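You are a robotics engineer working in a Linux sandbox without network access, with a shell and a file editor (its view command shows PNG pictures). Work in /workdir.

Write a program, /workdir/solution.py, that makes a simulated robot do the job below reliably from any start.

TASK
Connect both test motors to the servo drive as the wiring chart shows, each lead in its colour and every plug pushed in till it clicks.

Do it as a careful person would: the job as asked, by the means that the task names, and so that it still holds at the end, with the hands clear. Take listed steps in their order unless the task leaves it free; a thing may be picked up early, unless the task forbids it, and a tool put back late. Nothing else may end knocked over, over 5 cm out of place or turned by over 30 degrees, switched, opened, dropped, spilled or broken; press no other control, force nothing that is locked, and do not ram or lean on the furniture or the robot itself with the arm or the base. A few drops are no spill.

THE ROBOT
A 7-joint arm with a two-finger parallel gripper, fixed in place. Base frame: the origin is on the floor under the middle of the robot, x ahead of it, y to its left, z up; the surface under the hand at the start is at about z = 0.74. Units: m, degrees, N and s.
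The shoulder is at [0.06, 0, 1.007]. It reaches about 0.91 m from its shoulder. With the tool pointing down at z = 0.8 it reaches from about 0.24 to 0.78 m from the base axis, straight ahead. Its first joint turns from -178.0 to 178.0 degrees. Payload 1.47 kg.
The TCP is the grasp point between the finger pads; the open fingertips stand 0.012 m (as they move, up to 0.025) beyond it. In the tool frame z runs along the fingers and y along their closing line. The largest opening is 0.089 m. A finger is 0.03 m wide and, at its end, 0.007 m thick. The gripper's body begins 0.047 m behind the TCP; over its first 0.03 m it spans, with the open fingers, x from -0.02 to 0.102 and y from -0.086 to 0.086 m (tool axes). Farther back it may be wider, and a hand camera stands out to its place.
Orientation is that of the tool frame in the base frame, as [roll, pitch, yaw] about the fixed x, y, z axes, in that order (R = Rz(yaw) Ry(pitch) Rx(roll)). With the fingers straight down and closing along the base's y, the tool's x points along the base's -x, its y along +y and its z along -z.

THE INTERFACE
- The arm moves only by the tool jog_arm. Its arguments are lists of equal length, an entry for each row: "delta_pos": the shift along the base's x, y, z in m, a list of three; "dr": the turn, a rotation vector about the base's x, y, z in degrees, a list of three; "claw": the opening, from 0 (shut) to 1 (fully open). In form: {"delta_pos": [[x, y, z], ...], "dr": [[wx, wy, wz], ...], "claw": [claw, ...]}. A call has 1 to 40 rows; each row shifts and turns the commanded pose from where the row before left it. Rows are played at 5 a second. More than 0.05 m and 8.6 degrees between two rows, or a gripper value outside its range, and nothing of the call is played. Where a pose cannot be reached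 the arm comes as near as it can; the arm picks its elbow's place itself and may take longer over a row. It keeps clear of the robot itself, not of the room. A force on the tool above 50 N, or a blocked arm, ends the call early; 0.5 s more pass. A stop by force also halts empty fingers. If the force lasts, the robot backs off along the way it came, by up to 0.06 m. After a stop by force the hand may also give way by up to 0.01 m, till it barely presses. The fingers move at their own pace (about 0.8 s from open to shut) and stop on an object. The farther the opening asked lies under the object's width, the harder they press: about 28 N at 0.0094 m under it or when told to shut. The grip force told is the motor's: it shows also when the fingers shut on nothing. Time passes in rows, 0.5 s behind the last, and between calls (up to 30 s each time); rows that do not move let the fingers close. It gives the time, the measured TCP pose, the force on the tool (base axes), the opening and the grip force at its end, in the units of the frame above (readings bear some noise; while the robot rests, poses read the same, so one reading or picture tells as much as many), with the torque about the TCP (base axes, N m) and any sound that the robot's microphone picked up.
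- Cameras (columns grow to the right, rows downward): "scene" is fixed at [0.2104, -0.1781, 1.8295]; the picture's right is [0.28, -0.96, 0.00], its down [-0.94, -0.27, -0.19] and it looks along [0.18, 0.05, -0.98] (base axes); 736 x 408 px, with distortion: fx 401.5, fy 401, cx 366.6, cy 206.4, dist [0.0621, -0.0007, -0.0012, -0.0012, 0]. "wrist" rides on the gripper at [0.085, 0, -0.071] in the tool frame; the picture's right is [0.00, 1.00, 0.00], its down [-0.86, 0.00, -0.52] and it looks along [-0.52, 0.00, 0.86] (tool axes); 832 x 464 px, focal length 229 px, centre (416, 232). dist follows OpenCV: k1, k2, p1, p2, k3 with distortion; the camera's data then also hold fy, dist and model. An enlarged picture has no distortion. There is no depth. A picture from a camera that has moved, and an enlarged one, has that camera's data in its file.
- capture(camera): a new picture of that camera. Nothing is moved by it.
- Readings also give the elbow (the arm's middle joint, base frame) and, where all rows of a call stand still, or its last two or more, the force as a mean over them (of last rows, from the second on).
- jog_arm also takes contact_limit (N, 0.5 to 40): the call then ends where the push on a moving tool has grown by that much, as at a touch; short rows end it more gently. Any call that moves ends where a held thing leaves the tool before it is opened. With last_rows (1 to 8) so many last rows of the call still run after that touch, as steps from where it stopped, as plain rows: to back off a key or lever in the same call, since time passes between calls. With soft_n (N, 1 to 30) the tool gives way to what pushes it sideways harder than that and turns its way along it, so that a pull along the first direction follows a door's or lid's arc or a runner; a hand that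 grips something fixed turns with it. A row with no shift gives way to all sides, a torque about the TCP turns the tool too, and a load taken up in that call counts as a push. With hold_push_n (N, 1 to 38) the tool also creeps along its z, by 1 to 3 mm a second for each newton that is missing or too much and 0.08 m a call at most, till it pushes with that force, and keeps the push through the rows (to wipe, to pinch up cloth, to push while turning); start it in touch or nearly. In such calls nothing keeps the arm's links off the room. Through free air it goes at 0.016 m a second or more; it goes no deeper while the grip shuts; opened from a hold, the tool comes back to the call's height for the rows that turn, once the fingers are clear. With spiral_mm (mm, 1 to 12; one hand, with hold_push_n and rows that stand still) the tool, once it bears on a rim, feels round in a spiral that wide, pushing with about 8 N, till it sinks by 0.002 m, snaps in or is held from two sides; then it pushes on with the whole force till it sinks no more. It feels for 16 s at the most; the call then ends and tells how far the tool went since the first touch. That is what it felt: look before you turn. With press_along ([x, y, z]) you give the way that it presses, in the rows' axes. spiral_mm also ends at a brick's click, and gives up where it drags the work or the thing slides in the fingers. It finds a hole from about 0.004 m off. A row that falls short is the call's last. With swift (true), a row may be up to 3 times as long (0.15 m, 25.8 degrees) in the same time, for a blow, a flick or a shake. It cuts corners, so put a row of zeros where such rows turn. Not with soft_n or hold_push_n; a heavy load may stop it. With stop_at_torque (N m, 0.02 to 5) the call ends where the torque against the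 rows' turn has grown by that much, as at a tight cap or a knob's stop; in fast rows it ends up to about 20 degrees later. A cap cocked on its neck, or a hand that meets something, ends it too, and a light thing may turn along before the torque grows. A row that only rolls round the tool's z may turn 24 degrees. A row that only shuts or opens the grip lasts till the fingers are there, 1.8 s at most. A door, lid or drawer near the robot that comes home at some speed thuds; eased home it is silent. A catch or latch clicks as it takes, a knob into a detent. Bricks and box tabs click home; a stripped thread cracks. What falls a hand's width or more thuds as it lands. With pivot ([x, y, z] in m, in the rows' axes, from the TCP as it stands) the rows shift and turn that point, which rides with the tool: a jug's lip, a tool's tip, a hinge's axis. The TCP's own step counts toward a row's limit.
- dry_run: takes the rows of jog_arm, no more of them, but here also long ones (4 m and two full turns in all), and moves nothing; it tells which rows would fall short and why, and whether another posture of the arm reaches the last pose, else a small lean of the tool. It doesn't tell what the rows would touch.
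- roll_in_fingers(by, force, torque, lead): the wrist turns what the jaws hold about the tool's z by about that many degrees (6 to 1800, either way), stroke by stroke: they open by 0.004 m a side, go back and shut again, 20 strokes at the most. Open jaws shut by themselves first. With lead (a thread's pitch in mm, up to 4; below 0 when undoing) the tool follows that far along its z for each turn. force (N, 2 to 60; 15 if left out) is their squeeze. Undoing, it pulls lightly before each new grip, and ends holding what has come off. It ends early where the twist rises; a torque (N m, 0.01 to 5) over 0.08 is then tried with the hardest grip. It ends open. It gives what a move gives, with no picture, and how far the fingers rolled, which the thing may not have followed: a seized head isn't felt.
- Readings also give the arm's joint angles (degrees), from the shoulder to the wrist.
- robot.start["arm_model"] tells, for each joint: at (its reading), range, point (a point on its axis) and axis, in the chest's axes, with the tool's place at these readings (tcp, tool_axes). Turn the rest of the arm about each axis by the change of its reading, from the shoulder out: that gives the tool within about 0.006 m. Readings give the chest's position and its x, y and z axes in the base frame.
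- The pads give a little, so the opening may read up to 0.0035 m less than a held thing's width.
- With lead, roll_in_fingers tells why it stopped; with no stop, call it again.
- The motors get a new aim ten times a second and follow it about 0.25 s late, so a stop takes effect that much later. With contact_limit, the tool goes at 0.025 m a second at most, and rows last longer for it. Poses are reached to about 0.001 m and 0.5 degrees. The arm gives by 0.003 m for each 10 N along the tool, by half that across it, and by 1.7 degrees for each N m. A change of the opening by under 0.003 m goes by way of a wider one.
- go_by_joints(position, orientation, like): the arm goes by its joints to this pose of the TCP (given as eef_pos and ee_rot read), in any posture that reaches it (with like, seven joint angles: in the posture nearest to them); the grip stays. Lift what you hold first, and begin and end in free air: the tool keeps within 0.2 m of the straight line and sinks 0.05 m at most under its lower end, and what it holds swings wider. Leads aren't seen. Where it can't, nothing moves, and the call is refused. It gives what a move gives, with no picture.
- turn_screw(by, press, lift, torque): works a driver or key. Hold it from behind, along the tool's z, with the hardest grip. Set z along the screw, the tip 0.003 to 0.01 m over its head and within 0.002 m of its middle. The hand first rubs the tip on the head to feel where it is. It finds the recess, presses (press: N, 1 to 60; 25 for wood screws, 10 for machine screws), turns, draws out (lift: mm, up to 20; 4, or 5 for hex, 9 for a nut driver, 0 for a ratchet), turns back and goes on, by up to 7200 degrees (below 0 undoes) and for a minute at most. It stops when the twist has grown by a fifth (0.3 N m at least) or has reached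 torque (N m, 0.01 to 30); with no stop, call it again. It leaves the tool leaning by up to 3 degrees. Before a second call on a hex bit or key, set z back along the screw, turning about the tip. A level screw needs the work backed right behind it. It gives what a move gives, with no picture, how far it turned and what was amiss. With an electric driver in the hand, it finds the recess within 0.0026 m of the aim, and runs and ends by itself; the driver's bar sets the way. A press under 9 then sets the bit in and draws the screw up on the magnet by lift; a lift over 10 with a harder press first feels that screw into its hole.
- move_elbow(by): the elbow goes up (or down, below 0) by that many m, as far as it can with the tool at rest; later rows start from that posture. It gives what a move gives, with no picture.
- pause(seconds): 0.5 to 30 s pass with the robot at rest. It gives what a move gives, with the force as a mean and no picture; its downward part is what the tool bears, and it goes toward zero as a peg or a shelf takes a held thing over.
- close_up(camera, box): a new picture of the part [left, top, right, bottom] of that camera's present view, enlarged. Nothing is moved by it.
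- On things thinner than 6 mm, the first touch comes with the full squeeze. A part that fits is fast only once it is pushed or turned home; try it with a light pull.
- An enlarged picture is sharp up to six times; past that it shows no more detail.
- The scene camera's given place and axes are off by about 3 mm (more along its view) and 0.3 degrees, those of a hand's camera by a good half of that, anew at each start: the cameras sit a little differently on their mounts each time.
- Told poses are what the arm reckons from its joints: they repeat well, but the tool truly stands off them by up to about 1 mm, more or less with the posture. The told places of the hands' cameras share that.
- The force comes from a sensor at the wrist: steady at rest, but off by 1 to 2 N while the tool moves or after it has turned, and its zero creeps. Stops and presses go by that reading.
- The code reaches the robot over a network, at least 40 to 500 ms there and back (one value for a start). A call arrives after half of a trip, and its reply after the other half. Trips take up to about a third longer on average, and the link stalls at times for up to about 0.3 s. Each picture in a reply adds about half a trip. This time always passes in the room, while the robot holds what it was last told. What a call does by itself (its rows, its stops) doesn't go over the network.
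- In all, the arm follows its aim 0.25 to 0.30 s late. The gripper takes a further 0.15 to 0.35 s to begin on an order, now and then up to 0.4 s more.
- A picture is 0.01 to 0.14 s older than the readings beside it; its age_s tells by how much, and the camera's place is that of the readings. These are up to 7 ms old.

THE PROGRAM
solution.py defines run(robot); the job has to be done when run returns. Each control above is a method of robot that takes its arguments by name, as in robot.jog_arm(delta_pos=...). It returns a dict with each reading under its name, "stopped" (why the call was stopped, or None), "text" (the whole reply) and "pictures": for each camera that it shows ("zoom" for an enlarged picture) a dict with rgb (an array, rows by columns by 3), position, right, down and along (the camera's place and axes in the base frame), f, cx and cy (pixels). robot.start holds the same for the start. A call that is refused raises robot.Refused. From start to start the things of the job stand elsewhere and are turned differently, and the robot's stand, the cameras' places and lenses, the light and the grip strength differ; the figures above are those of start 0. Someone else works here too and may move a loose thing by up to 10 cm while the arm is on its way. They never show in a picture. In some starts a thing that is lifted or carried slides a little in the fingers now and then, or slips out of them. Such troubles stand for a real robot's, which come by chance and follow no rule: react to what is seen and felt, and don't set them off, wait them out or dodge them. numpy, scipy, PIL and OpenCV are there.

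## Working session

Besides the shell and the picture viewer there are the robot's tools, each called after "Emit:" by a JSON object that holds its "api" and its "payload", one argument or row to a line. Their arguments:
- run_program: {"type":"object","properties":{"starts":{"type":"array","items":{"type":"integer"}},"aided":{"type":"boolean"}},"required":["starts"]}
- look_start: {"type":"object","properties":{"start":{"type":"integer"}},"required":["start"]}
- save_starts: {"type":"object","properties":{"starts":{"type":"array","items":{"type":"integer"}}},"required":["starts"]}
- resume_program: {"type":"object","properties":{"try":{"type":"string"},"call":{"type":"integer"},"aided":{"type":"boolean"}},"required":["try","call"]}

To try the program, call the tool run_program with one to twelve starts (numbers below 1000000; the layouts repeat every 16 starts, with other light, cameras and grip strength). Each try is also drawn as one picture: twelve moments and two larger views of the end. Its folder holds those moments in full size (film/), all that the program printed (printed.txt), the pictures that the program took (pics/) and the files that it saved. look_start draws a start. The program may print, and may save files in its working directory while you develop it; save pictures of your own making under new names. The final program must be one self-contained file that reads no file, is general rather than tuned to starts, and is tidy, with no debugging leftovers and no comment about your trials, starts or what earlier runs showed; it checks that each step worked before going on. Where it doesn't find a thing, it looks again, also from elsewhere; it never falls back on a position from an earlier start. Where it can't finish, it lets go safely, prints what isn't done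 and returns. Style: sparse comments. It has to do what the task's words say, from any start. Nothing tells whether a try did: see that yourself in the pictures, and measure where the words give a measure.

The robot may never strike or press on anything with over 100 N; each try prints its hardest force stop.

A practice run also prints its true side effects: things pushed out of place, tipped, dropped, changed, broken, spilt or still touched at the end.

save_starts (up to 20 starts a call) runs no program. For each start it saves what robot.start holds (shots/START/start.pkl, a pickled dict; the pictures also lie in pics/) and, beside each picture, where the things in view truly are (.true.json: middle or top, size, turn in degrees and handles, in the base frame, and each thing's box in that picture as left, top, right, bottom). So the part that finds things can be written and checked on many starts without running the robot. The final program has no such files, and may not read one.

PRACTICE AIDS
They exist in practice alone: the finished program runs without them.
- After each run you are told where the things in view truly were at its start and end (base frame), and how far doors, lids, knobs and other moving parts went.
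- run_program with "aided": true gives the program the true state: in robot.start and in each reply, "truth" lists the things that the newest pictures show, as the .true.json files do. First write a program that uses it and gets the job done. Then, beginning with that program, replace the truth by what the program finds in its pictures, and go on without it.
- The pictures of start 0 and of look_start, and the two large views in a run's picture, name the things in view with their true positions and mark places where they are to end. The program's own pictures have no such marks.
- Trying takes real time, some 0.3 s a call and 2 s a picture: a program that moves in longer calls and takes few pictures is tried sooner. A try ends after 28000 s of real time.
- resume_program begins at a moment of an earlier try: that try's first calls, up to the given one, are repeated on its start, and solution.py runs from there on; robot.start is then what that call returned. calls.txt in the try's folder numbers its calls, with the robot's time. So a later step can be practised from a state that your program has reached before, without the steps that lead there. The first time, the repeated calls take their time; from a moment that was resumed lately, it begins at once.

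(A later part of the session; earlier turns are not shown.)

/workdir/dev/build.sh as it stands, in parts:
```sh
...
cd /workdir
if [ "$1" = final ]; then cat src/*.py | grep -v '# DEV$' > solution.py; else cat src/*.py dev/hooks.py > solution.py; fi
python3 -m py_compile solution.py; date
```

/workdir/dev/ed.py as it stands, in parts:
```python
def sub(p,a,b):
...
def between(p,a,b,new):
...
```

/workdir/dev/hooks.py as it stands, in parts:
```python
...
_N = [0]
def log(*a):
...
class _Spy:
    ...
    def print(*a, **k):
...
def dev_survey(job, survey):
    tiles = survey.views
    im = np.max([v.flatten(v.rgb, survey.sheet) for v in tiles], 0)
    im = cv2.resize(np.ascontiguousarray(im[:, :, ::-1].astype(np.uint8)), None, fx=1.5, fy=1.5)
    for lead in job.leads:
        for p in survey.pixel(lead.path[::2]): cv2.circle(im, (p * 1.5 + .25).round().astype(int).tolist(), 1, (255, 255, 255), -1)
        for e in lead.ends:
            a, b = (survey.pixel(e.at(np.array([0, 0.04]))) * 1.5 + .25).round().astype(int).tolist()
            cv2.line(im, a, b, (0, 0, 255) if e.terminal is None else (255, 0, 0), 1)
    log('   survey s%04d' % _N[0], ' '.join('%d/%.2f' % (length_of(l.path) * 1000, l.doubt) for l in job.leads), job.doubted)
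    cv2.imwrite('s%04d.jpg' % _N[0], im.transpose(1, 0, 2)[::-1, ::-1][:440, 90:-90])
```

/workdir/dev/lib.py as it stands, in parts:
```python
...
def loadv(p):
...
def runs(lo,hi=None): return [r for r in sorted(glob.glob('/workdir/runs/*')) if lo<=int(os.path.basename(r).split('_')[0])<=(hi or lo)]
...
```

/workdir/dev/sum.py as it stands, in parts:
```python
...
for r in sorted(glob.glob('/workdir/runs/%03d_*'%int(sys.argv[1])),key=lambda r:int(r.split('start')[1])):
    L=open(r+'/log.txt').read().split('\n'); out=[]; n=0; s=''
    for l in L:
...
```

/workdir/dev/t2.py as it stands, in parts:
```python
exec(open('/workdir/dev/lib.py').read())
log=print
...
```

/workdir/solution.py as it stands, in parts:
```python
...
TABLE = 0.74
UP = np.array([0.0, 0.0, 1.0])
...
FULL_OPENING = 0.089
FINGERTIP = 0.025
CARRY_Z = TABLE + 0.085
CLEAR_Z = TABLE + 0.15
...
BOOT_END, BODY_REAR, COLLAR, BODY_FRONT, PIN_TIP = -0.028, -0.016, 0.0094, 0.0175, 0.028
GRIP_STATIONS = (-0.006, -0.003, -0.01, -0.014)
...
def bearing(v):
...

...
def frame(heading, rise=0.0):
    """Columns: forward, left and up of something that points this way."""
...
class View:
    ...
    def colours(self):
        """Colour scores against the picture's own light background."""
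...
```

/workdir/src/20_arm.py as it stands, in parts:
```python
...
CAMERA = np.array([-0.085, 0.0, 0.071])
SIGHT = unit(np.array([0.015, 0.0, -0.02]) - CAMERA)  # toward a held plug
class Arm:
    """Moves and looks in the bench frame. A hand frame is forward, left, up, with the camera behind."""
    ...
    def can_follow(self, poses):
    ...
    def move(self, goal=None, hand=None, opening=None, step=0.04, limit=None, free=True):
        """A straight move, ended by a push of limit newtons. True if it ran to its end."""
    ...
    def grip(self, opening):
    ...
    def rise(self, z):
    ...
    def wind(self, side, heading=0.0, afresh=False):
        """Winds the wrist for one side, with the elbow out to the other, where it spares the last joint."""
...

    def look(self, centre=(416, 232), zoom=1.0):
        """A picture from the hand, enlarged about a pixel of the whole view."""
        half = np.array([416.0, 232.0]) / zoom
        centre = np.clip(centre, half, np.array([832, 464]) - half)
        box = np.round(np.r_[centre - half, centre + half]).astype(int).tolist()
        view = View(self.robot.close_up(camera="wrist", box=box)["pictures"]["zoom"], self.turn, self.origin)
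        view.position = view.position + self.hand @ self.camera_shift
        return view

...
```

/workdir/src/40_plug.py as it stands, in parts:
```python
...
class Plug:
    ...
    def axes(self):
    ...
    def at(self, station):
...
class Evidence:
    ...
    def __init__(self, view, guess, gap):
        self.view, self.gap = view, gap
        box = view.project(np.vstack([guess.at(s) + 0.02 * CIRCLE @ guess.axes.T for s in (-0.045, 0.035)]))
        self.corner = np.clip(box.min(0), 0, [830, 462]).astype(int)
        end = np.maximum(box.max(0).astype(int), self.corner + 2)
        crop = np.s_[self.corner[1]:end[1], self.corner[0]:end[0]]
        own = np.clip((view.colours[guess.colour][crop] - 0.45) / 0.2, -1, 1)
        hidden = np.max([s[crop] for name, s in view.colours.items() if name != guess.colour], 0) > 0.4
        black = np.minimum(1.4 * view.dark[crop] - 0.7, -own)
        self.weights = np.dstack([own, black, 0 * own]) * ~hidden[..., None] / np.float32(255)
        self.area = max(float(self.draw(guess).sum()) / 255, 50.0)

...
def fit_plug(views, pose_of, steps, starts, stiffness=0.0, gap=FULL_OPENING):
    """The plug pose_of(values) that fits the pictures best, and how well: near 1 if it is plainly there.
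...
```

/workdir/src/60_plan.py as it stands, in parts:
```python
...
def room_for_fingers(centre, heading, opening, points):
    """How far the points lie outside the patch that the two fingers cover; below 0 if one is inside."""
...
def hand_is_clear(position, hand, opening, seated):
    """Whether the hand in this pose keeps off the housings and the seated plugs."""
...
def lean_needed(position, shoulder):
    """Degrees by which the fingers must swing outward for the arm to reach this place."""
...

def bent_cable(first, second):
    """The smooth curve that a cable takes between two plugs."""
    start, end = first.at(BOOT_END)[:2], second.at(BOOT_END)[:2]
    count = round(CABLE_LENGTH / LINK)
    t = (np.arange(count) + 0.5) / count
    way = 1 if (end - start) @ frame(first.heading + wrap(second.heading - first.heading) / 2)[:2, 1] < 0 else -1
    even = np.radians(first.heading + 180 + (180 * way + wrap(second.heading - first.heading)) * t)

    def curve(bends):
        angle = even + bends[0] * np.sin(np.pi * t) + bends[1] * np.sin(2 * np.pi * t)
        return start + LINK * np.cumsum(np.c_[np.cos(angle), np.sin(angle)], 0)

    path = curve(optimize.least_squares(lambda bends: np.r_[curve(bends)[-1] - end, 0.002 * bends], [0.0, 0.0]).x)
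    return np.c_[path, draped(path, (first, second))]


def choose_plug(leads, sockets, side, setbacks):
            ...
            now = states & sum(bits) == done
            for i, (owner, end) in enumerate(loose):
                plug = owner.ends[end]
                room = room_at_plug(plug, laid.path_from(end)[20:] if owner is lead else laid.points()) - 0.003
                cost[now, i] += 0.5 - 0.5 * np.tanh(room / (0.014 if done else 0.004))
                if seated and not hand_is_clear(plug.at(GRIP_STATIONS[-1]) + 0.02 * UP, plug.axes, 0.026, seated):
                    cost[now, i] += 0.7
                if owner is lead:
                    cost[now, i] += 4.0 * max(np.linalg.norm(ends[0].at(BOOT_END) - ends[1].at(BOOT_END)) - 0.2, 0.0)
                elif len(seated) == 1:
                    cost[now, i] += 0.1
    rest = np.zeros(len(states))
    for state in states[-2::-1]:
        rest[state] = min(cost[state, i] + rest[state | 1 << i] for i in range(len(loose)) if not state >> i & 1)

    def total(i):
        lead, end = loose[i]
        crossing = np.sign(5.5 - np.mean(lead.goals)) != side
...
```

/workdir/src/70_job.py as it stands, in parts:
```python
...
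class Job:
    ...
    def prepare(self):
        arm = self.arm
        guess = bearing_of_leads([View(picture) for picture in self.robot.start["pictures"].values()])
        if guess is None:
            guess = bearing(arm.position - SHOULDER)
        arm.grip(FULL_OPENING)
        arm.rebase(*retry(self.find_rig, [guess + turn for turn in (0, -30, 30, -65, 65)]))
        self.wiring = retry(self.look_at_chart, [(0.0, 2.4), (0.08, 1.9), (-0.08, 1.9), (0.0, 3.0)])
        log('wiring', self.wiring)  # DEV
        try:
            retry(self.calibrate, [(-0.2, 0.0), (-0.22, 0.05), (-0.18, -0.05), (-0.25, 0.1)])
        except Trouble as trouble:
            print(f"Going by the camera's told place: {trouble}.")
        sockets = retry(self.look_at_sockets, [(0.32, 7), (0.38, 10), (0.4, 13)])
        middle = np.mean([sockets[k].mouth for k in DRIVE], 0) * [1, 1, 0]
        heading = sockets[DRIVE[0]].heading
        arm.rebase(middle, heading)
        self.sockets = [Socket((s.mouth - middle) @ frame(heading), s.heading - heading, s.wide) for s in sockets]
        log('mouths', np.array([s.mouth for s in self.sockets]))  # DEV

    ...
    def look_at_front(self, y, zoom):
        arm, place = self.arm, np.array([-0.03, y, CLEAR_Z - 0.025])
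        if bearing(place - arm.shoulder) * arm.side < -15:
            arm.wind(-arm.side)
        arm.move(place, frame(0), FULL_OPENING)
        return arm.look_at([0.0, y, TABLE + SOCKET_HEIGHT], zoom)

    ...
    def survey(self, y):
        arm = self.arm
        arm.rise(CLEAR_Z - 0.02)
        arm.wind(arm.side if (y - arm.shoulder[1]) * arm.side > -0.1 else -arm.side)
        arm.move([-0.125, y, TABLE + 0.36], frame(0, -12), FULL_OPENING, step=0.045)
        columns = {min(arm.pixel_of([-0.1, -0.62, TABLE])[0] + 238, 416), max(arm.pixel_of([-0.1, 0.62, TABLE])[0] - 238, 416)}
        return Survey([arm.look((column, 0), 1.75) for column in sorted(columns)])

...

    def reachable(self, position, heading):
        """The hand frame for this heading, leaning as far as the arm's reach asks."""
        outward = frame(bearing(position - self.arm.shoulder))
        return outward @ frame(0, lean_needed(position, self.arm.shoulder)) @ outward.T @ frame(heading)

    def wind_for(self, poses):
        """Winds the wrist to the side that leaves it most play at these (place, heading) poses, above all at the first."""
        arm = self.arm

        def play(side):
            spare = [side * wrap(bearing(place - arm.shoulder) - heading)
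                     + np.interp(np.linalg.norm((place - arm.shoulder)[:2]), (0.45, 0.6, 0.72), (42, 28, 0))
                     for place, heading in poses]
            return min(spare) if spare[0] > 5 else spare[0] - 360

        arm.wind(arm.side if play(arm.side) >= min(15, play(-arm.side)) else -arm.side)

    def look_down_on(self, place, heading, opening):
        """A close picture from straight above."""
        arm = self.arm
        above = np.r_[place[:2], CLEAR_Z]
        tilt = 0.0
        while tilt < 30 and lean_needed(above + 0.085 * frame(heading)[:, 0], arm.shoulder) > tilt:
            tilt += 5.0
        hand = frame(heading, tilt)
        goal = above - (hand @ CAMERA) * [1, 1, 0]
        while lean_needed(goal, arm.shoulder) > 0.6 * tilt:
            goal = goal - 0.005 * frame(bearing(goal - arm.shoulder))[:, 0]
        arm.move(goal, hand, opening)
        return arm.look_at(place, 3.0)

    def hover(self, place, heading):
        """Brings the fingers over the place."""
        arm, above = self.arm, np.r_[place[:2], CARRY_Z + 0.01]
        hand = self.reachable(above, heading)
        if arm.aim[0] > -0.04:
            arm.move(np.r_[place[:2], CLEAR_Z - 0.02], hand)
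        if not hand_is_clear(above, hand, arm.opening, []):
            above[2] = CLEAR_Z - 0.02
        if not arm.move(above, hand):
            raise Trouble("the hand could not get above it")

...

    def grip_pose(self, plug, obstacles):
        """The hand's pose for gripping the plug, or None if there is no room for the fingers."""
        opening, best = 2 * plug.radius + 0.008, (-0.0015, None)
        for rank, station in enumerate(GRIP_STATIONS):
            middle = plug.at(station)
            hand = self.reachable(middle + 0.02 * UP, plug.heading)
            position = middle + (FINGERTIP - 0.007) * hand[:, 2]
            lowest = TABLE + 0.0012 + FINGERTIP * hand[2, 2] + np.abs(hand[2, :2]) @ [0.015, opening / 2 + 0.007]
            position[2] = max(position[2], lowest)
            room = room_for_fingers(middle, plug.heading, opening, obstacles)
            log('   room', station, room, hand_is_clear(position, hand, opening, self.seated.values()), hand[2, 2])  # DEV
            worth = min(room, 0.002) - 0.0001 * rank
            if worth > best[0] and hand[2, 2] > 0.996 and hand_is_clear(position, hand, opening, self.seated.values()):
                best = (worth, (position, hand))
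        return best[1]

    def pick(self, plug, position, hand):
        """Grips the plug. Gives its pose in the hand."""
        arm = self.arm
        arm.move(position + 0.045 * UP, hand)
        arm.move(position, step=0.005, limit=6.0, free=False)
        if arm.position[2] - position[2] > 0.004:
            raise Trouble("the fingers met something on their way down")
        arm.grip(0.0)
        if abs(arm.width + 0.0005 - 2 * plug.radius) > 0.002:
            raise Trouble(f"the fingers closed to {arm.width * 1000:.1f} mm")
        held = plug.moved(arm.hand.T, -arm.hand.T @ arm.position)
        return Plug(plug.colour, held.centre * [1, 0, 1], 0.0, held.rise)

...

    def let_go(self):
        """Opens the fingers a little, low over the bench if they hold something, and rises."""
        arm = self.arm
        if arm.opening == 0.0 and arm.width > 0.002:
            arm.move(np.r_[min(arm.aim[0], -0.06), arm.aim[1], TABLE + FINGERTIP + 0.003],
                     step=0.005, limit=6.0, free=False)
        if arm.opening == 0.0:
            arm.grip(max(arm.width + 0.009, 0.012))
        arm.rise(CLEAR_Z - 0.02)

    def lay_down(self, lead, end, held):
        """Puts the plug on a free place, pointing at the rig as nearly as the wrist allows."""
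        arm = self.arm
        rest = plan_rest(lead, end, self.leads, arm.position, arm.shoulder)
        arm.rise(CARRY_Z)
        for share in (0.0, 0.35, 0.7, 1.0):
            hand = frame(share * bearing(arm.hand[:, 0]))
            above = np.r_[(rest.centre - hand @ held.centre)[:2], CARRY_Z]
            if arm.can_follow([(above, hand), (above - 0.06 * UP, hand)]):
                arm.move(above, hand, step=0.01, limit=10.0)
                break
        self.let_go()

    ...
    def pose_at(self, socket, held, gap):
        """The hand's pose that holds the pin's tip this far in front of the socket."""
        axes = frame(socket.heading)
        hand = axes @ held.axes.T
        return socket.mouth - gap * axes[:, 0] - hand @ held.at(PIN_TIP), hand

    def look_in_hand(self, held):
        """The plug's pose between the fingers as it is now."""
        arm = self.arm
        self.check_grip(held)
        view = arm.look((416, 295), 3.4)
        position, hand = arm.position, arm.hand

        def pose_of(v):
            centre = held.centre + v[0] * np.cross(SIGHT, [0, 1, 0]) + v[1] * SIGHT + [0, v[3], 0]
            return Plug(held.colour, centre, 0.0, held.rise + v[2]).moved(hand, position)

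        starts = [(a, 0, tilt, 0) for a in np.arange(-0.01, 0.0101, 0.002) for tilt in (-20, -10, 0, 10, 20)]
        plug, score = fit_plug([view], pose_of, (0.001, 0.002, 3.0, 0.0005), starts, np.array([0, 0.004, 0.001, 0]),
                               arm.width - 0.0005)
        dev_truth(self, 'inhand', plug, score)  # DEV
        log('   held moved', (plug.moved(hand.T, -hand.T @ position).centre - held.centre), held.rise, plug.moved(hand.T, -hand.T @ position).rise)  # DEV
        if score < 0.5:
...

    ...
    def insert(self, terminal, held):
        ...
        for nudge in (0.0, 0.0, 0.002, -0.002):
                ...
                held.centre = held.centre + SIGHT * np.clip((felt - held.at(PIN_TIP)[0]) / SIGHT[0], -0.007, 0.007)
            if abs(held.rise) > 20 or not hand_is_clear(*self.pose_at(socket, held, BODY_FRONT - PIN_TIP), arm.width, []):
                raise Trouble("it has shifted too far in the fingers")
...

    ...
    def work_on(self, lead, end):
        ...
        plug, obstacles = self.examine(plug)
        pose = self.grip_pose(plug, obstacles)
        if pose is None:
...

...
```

View /workdir/v/a.png

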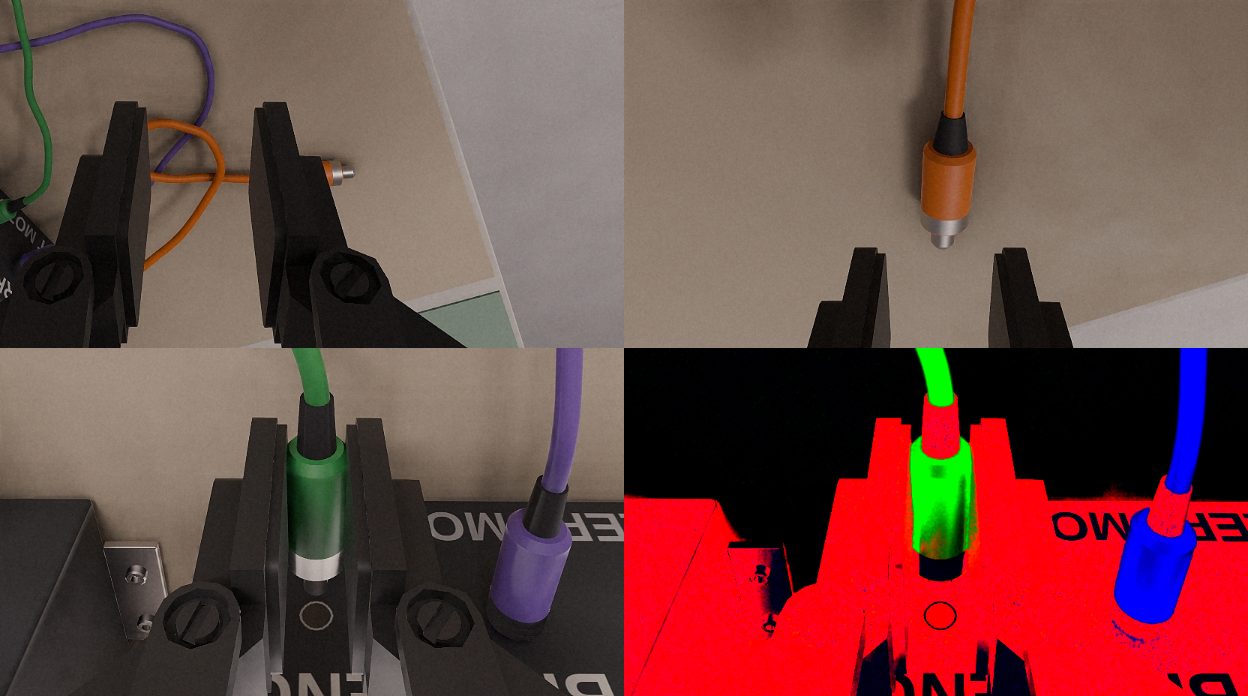

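```bash
cd /workdir && python3 - <<'E'
exec(open('dev/ed.py').read())
sub('40_plug.py','''        own = np.clip((view.colours[guess.colour][crop] - 0.45) / 0.2, -1, 1)
''','''        tint = view.colours[guess.colour][crop]
        edge = np.maximum(0.45 * cv2.dilate(tint, np.ones((5, 5), np.uint8)), 0.16)
        own = np.clip(2.5 * (tint / edge - 1), -1, 1)
''')
sub('70_job.py','np.array([0, 0.004, 0.001, 0])','np.array([0, 0.025, 0.002, 0])')
sub('60_plan.py','''def bent_cable''','''def leaning_hand(position, heading, shoulder, pitch=None):
    """The hand frame for this heading, pitched (unless that is given) and rolled as the arm's reach asks."""
    lean, outward = lean_needed(position, shoulder), np.radians(bearing(position - shoulder) - heading)
    if pitch is None:
        pitch = lean * np.cos(outward)
    roll = np.clip(max(lean - pitch * np.cos(outward), 0.0) / (np.sin(outward) or 1.0), -12, 12) if lean else 0.0
    return frame(heading) @ Rotation.from_euler("x", roll, degrees=True).as_matrix() @ frame(0, pitch)


def pitch_of(hand):
    return float(np.degrees(np.arcsin(hand[2, 0])))


def drawn_in(place, shoulder, radius):
    """The place, moved back from the rig till it is within this radius of the shoulder."""
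    x = shoulder[0] + np.sqrt(max(radius ** 2 - (place[1] - shoulder[1]) ** 2, 0.09))
    return np.array([min(place[0], x), place[1], place[2]])


def bent_cable''')
between('70_job.py','    def reachable','    def wind_for','')
sub('70_job.py','''        arm, place = self.arm, np.array([-0.03, y, CLEAR_Z - 0.025])
''','''        arm = self.arm
        place = drawn_in([-0.03, y, CLEAR_Z - 0.025], arm.shoulder, 0.69)
''')
sub('70_job.py','arm.move([-0.125, y, TABLE + 0.36], frame','arm.move(drawn_in([-0.125, y, TABLE + 0.36], arm.shoulder, 0.57), frame')
sub('70_job.py','''        arm.wind(arm.side if play(arm.side) >= min(15, play(-arm.side)) else -arm.side)
''','''        arm.wind(arm.side if play(arm.side) >= min(15, play(-arm.side)) else -arm.side)
        if poses[0][1] * arm.side < -50:
            arm.rise(CLEAR_Z + 0.02)
            arm.move(hand=frame(-50 * arm.side))
            arm.raise_elbow()
''')
sub('20_arm.py','''    def look(self''','''    def raise_elbow(self):
        self.reading = self.robot.move_elbow(by=0.15)

    def look(self''')
sub('70_job.py','''        above = np.r_[place[:2], CLEAR_Z]
        tilt = 0.0
''','''        above, heading = np.r_[place[:2], CLEAR_Z], np.clip(heading, -100, 100)
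        tilt = 0.0
''')
sub('70_job.py','hand = self.reachable(above, heading)','hand = leaning_hand(above, heading, arm.shoulder)')
between('70_job.py','    def grip_pose','    def pick','''    def grip_pose(self, plug, socket, obstacles):
        """The hand's pose for gripping the plug, or None if there is no room for the fingers."""
        shoulder, opening, best = self.arm.shoulder, 2 * plug.radius + 0.008, (-0.0015, None)
        # The plug must be level at the socket, so a pitch that the hand needs there is taken on now.
        pitch = max(pitch_of(leaning_hand(place + 0.02 * UP, heading, shoulder)) for place, heading in
                    ((plug.centre, plug.heading), (socket.mouth - [0.016, 0, 0], socket.heading)))
        for rank, station in enumerate(GRIP_STATIONS):
            middle = plug.at(station + 0.0003 * pitch)
            hand = leaning_hand(middle + 0.02 * UP, plug.heading, shoulder, pitch)
            lowest = TABLE + 0.0008 + FINGERTIP * hand[2, 2] + np.abs(hand[2, :2]) @ [0.015, opening / 2 + 0.007]
            position = middle + max(FINGERTIP - 0.007, (lowest - middle[2]) / hand[2, 2]) * hand[:, 2]
            room = room_for_fingers(middle, plug.heading, opening, obstacles)
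            log('   room', station, room, hand_is_clear(position, hand, opening, self.seated.values()), hand[2])  # DEV
            worth = min(room, 0.002) - 0.0001 * rank
            if worth > best[0] and abs(hand[2, 1]) < 0.09 and hand_is_clear(position, hand, opening, self.seated.values()):
                best = (worth, (position, hand))
        return best[1]

''')
sub('70_job.py','self.grip_pose(plug, obstacles)','self.grip_pose(plug, socket, obstacles)')
between('70_job.py','    def let_go','    def lay_down','''    def let_go(self):
        """Opens the fingers, low over the bench if they hold something, and rises."""
        arm = self.arm
        if arm.opening == 0.0 and arm.width > 0.002:
            arm.move(np.r_[min(arm.aim[0], -0.06), arm.aim[1], TABLE + FINGERTIP + 0.003],
                     step=0.005, limit=6.0, free=False)
        if arm.opening == 0.0:
            arm.grip(arm.width + 0.01)
        # A bent cable sticks between fingers that stand close, so they open as far as they may on the way up.
        for z, opening in ((arm.aim[2], 0.04), (CARRY_Z - 0.02, 0.06), (CLEAR_Z - 0.02, FULL_OPENING)):
            arm.rise(z)
            if opening > arm.opening and hand_is_clear(arm.aim, arm.aim_hand, opening, self.seated.values()):
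                arm.grip(opening)

''')
sub('70_job.py','hand = frame(share * bearing(arm.hand[:, 0]))','hand = frame(share * bearing(arm.hand[:, 0]), np.clip(-held.rise, -5, 15))')
sub('70_job.py','''        axes = frame(socket.heading)
        hand = axes @ held.axes.T
        return socket.mouth - gap * axes[:, 0] - hand @ held.at(PIN_TIP), hand''','''        hand = leaning_hand(socket.mouth + [-0.016, 0, 0.02], socket.heading, self.arm.shoulder, -held.rise)
        return socket.mouth - gap * frame(socket.heading)[:, 0] - hand @ held.at(PIN_TIP), hand''')
sub('70_job.py','if abs(held.rise) > 20 or','if abs(held.rise) > 28 or')
sub('60_plan.py','''                    cost[now, i] += 4.0 * max(np.linalg.norm(ends[0].at(BOOT_END) - ends[1].at(BOOT_END)) - 0.2, 0.0)
''','''                    span = (ends[0].at(BOOT_END) - ends[1].at(BOOT_END)) * np.sign(lead.goals[1] - lead.goals[0])
                    cost[now, i] += 4.0 * max(np.linalg.norm(span) - 0.2, 0.05 - span[1], 0.0) * bool(done)
''')
s=open('dev/hooks.py').read()
s=s.replace("    cv2.imwrite('s%04d","    _pk.dump([(l.goals, l.path, [(e.colour, e.centre, e.heading, e.terminal) for e in l.ends]) for l in job.leads], open('l%04d.pkl' % _N[0], 'wb'))\n    cv2.imwrite('s%04d")
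open('dev/hooks.py','w').write(s)
E
cat > /tmp/a.py <<'E'
exec(open('/workdir/dev/lib.py').read())
for r in runs(12):
  L=[l for l in open(r+'/log.txt') if 'inhand' in l]
  E=[]
  for f,l in list(zip(sorted(glob.glob(r+'/v*in_hand.pkl')),L)):
    v=loadv(f)
    c=np.array(eval(l[l.index('['):l.index(']')+1])); h,rise=map(float,l[l.index(']')+1:].split()[:2])
    T=[t for t in v.truth if 'plug' in t['name']]
    t=min(T,key=lambda t:np.linalg.norm(v.turn.T@(np.array(t['centre'])-v.origin)-c)); col=t['name'].split()[0]
    tc=v.turn.T@(np.array(t['centre'])-v.origin)
    if np.linalg.norm(tc-c)>0.01: continue
    p,s=fit_plug([v],lambda x:Plug(col,c+x[:3],h,rise+x[3]),(0.002,0.001,0.002,3),[(0,0,0,0)],gap=v.width-0.0005)
    e=(p.centre-tc)*1000
    E.append([e@SIGHT,e@np.cross(SIGHT,[0,1,0]),e[1],p.rise-t['tilt']+90,s])
  E=np.array(E)
  print(len(E),E.mean(0).round(2),E.std(0).round(2),E[:,-1].min())
E
python3 /tmp/a.py
cat > dev/x_run.py <<'E'
def _run(robot):
    job = Job(robot); job.prepare(); arm = job.arm
    Arm.look = lambda *a, **k: None
    for x, y in ((-0.2, 0.33), (-0.1, 0.15), (-0.22, 0.0), (-0.1, -0.15), (-0.2, -0.33)):
        res = []
        for h in (-165, -110, -60, 60, 110, 165):
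            side = 1 if y > 0 else -1
            arm.rise(CLEAR_Z - 0.02); arm.wind(side)
            arm.move(drawn_in([-0.125, 0.17 * side, TABLE + 0.36], arm.shoulder, 0.57), frame(0, -12))
            p = np.array([x, y, 0.747]); s = job.sockets[int(np.argmin([abs(s.mouth[1] - y) for s in job.sockets]))]
            log('CASE', x, y, h)
            try:
                job.wind_for([(p, h), (s.mouth - [0.03, 0, 0], 0)]); job.look_down_on(p, h, 0.025)
                top = np.linalg.norm((arm.position + arm.hand @ CAMERA - p)[:2])
                job.hover(p, h)
                res.append('%d:%+d top%d down%d sock%d' % (h, arm.side, top * 1000, arm.can_follow([(p + 0.02 * UP, frame(h))]), arm.can_follow([(s.mouth + [-0.05, 0, 0.04], frame(0))])))
            except Trouble as t: res.append('%d:FAIL' % h)
        log('RES', x, y, res)
    arm.rise(CLEAR_Z)
E
dev/build.sh; cat dev/x_run.py >> solution.py
```

```text
10 [-2.54 -0.32  0.29 -1.66  0.86] [4.23 0.41 0.45 1.77 0.05] 0.7579711440306315
12 [-0.92 -0.14 -1.29 -0.79  0.86] [1.93 0.47 0.66 0.92 0.04] 0.7803975321994486
9 [-2.83  0.69 -0.03 -1.57  0.86] [4.23 0.4  0.38 1.98 0.04] 0.770547561012323
11 [-1.16 -0.45 -0.04 -1.15  0.87] [2.47 0.27 0.27 1.32 0.03] 0.805406577761725
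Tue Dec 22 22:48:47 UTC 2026
```

Emit:
{"api": "run_program", "payload": {
  "starts": [0,4],
  "aided": true
}}

```text
start 0: the program ran to its end; ended at 691 s after 355 calls; force stops 0; side effects: none; picture: runs/013_start0/film.png
truly, at the start (base frame, m): purple brake lead middle [0.394, 0.103, 0.743]; purple plug middle [0.499, 0.17, 0.746], turned -77.0 degrees; purple plug middle [0.518, 0.092, 0.746], turned -77.0 degrees; orange power lead middle [0.42, 0.219, 0.744]; orange plug middle [0.514, 0.299, 0.748], turned -69.0 degrees; orange plug middle [0.543, 0.224, 0.748], turned -69.0 degrees; green encoder lead middle [0.357, -0.012, 0.743]; green plug middle [0.469, 0.041, 0.746], turned -83.0 degrees; green plug middle [0.478, -0.038, 0.746], turned -83.0 degrees; orange power lead middle [0.398, -0.113, 0.746]; orange plug middle [0.519, -0.098, 0.748], turned -101.0 degrees; orange plug middle [0.505, -0.177, 0.748], turned -104.0 degrees; green encoder lead middle [0.379, -0.457, 0.743]; green plug middle [0.469, -0.371, 0.746], turned -65.0 degrees; green plug middle [0.503, -0.443, 0.746], turned -65.0 degrees; purple brake lead middle [0.293, -0.174, 0.743]
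truly, at the end (base frame, m): purple brake lead middle [0.394, 0.103, 0.743]; purple plug middle [0.499, 0.17, 0.746], turned -77.0 degrees; purple plug middle [0.518, 0.092, 0.746], turned -77.0 degrees; orange power lead middle [0.42, 0.219, 0.744]; orange plug middle [0.514, 0.299, 0.748], turned -69.0 degrees; orange plug middle [0.543, 0.224, 0.748], turned -69.0 degrees; green encoder lead middle [0.357, -0.012, 0.743]; green plug middle [0.469, 0.041, 0.746], turned -83.0 degrees; green plug middle [0.478, -0.038, 0.746], turned -83.0 degrees; orange power lead middle [0.398, -0.113, 0.746]; orange plug middle [0.519, -0.098, 0.748], turned -101.0 degrees; orange plug middle [0.505, -0.177, 0.748], turned -104.0 degrees; green encoder lead middle [0.379, -0.457, 0.743]; green plug middle [0.469, -0.371, 0.746], turned -65.0 degrees; green plug middle [0.503, -0.443, 0.746], turned -65.0 degrees; purple brake lead middle [0.293, -0.174, 0.743]

start 4: the program ran to its end; ended at 782 s after 352 calls; force stops 0; side effects: none; picture: runs/013_start4/film.png
truly, at the start (base frame, m): purple brake lead middle [0.125, 0.609, 0.749]; purple plug middle [0.232, 0.668, 0.746], turned -81.0 degrees; purple plug middle [0.245, 0.589, 0.746], turned -81.0 degrees; orange power lead middle [0.113, 0.429, 0.744]; orange plug middle [0.115, 0.552, 0.748], turned -20.0 degrees; orange plug middle [0.19, 0.525, 0.748], turned -20.0 degrees; green encoder lead middle [0.238, 0.47, 0.743]; green plug middle [0.333, 0.558, 0.746], turned -74.0 degrees; green plug middle [0.354, 0.481, 0.746], turned -74.0 degrees; orange power lead middle [0.376, 0.334, 0.744]; orange plug middle [0.421, 0.449, 0.748], turned -40.0 degrees; orange plug middle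 [0.482, 0.397, 0.748], turned -40.0 degrees; green encoder lead middle [0.487, 0.169, 0.745]; green plug middle [0.597, 0.227, 0.746], turned -80.0 degrees; green plug middle [0.609, 0.148, 0.746], turned -80.0 degrees; purple brake lead middle [0.444, 0.198, 0.744]
truly, at the end (base frame, m): purple brake lead middle [0.125, 0.609, 0.749]; purple plug middle [0.232, 0.668, 0.746], turned -81.0 degrees; purple plug middle [0.245, 0.589, 0.746], turned -81.0 degrees; orange power lead middle [0.113, 0.429, 0.744]; orange plug middle [0.115, 0.552, 0.748], turned -20.0 degrees; orange plug middle [0.19, 0.525, 0.748], turned -20.0 degrees; green encoder lead middle [0.238, 0.47, 0.743]; green plug middle [0.333, 0.558, 0.746], turned -74.0 degrees; green plug middle [0.354, 0.481, 0.746], turned -74.0 degrees; orange power lead middle [0.376, 0.334, 0.744]; orange plug middle [0.421, 0.449, 0.748], turned -40.0 degrees; orange plug middle [0.482, 0.397, 0.748], turned -40.0 degrees; green encoder lead middle [0.487, 0.169, 0.745]; green plug middle [0.597, 0.227, 0.746], turned -80.0 degrees; green plug middle [0.609, 0.148, 0.746], turned -80.0 degrees; purple brake lead middle [0.444, 0.198, 0.744]
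```

```bash
cd /workdir && grep -h RES runs/013*/log.txt; grep -h 'CASE\|out of reach' runs/013*/log.txt | grep -B1 'out of reach' | grep -v '^--' | sed 's/F \[.*J/J/; s/out of reach, approached as far as the arm can//' | cut -c1-170 | head -40
```

```text
RES -0.2 0.33 ['-165:FAIL', '-110:+1 top0 down1 sock1', '-60:+1 top0 down1 sock1', '60:+1 top0 down1 sock1', '110:-1 top1 down1 sock0', '165:-1 top1 down1 sock0']
RES -0.1 0.15 ['-165:+1 top1 down1 sock1', '-110:+1 top0 down1 sock1', '-60:+1 top0 down1 sock1', '60:-1 top0 down1 sock0', '110:-1 top0 down1 sock0', '165:-1 top1 down1 sock0']
RES -0.22 0.0 ['-165:+1 top0 down1 sock1', '-110:+1 top0 down1 sock1', '-60:+1 top1 down1 sock1', '60:-1 top1 down1 sock1', '110:-1 top0 down1 sock1', '165:+1 top1 down1 sock1']
RES -0.1 -0.15 ['-165:+1 top0 down1 sock0', '-110:+1 top1 down1 sock0', '-60:+1 top0 down1 sock0', '60:-1 top0 down1 sock1', '110:-1 top0 down1 sock1', '165:FAIL']
RES -0.2 -0.33 ['-165:+1 top0 down1 sock0', '-110:+1 top1 down1 sock0', '-60:-1 top0 down1 sock1', '60:-1 top0 down1 sock1', '110:-1 top0 down1 sock1', '165:FAIL']
RES -0.2 0.33 ['-165:FAIL', '-110:+1 top0 down1 sock0', '-60:+1 top1 down1 sock0', '60:+1 top0 down1 sock0', '110:-1 top0 down1 sock0', '165:-1 top0 down1 sock0']
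RES -0.1 0.15 ['-165:FAIL', '-110:+1 top0 down1 sock1', '-60:+1 top1 down1 sock1', '60:-1 top0 down1 sock1', '110:-1 top1 down1 sock1', '165:-1 top0 down1 sock1']
RES -0.22 0.0 ['-165:+1 top0 down1 sock1', '-110:+1 top0 down1 sock1', '-60:+1 top0 down1 sock1', '60:-1 top0 down1 sock1', '110:-1 top0 down1 sock1', '165:-1 top0 down1 sock1']
RES -0.1 -0.15 ['-165:+1 top1 down1 sock0', '-110:+1 top0 down1 sock0', '-60:+1 top0 down1 sock0', '60:-1 top0 down1 sock1', '110:-1 top0 down1 sock1', '165:-1 top1 down1 sock1']
RES -0.2 -0.33 ['-165:+1 top0 down1 sock0', '-110:+1 top0 down1 sock0', '-60:-1 top0 down1 sock1', '60:-1 top0 down1 sock1', '110:-1 top0 down1 sock1', '165:FAIL']
CASE -0.2 0.33 -165
    #36 jog t 66.5 [0.4466, 0.0685, 0.9628] J [56, 117, -146, 123, 88, 150, 175]  : row 5 (row 5: joint 2, 7 at its end (1 is at the shoulder); short by 0.019 m and 7.0 d
    #37 jog t 67.4 [0.4453, 0.0678, 0.9628] J [56, 117, -146, 123, 87, 150, 175]  : row 1 (row 1: joint 2, 7 at its end (1 is at the shoulder); short by 0.016 m and 7.0 d
    #38 jog t 68.2 [0.4578, 0.0474, 0.9766] J [46, 117, -152, 120, 91, 155, 175]  : row 1 (row 1: the arm would meet the robot's body; short by 0.004 m and 1.0 degrees)
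CASE -0.2 0.33 -110
    #42 mov t 80.7 [0.4647, 0.1067, 1.0996] J [-104, 19, 129, 106, -14, 86, -101]  : row 1
CASE -0.2 0.33 -60
    #53 mov t 97.7 [0.4646, 0.1075, 1.0999] J [-105, 19, 130, 106, -14, 86, -102]  : row 1
CASE -0.2 0.33 110
    #72 mov t 130.1 [0.4899, 0.0001, 1.0069] J [132, 12, -136, 119, 9, 69, 122]  : row 1
CASE -0.2 0.33 165
    #85 mov t 160.4 [0.49, 0.001, 1.0065] J [133, 12, -136, 119, 8, 69, 122]  : row 1
CASE -0.1 0.15 -165
    #96 mov t 182.5 [0.4648, 0.1065, 1.0997] J [-104, 19, 130, 106, -15, 86, -101]  : row 1
CASE -0.1 0.15 -110
    #107 mov t 200.2 [0.4642, 0.1065, 1.1002] J [-104, 19, 130, 106, -14, 86, -101]  : row 1
CASE -0.1 0.15 -60
    #118 mov t 214.9 [0.4649, 0.1072, 1.1004] J [-129, 13, 148, 107, -7, 84, -109]  : row 1
CASE -0.1 0.15 60
    #131 mov t 237.5 [0.4892, -0.0001, 1.0064] J [130, 13, -134, 119, 10, 69, 121]  : row 1
CASE -0.1 0.15 110
    #144 mov t 265.1 [0.4896, -0.0001, 1.0069] J [132, 12, -136, 119, 9, 69, 122]  : row 1
CASE -0.1 0.15 165
    #157 mov t 293.1 [0.4901, 0.0004, 1.0069] J [132, 12, -136, 119, 9, 69, 122]  : row 1
CASE -0.22 0.0 -165
    #170 mov t 319.5 [0.4899, -0.0001, 1.007] J [-118, 16, 124, 119, -14, 70, -118]  : row 1
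CASE -0.22 0.0 -110
    #183 mov t 348.2 [0.49, 0.0001, 1.007] J [-118, 16, 124, 119, -14, 70, -117]  : row 1
CASE -0.22 0.0 -60
    #196 mov t 376.0 [0.49, 0.0002, 1.0069] J [-118, 16, 124, 119, -14, 70, -118]  : row 1
CASE -0.22 0.0 60
    #207 mov t 394.6 [0.4647, -0.2331, 1.1006] J [66, 10, -103, 96, 10, 85, 91]  : row 1
CASE -0.22 0.0 110
    #215 mov t 404.6 [0.465, -0.2332, 1.0996] J [65, 12, -103, 97, 11, 85, 90]  : row 1
CASE -0.22 0.0 165
    #223 mov t 416.2 [0.4652, -0.2326, 1.0998] J [76, 5, -109, 97, 5, 85, 96]  : row 1
CASE -0.1 -0.15 -165
    #236 mov t 443.5 [0.4895, -0.0002, 1.0069] J [-119, 16, 125, 119, -14, 70, -118]  : row 1
CASE -0.1 -0.15 -110
    #249 mov t 472.0 [0.4895, -0.0001, 1.0068] J [-119, 16, 125, 119, -14, 70, -118]  : row 1
```

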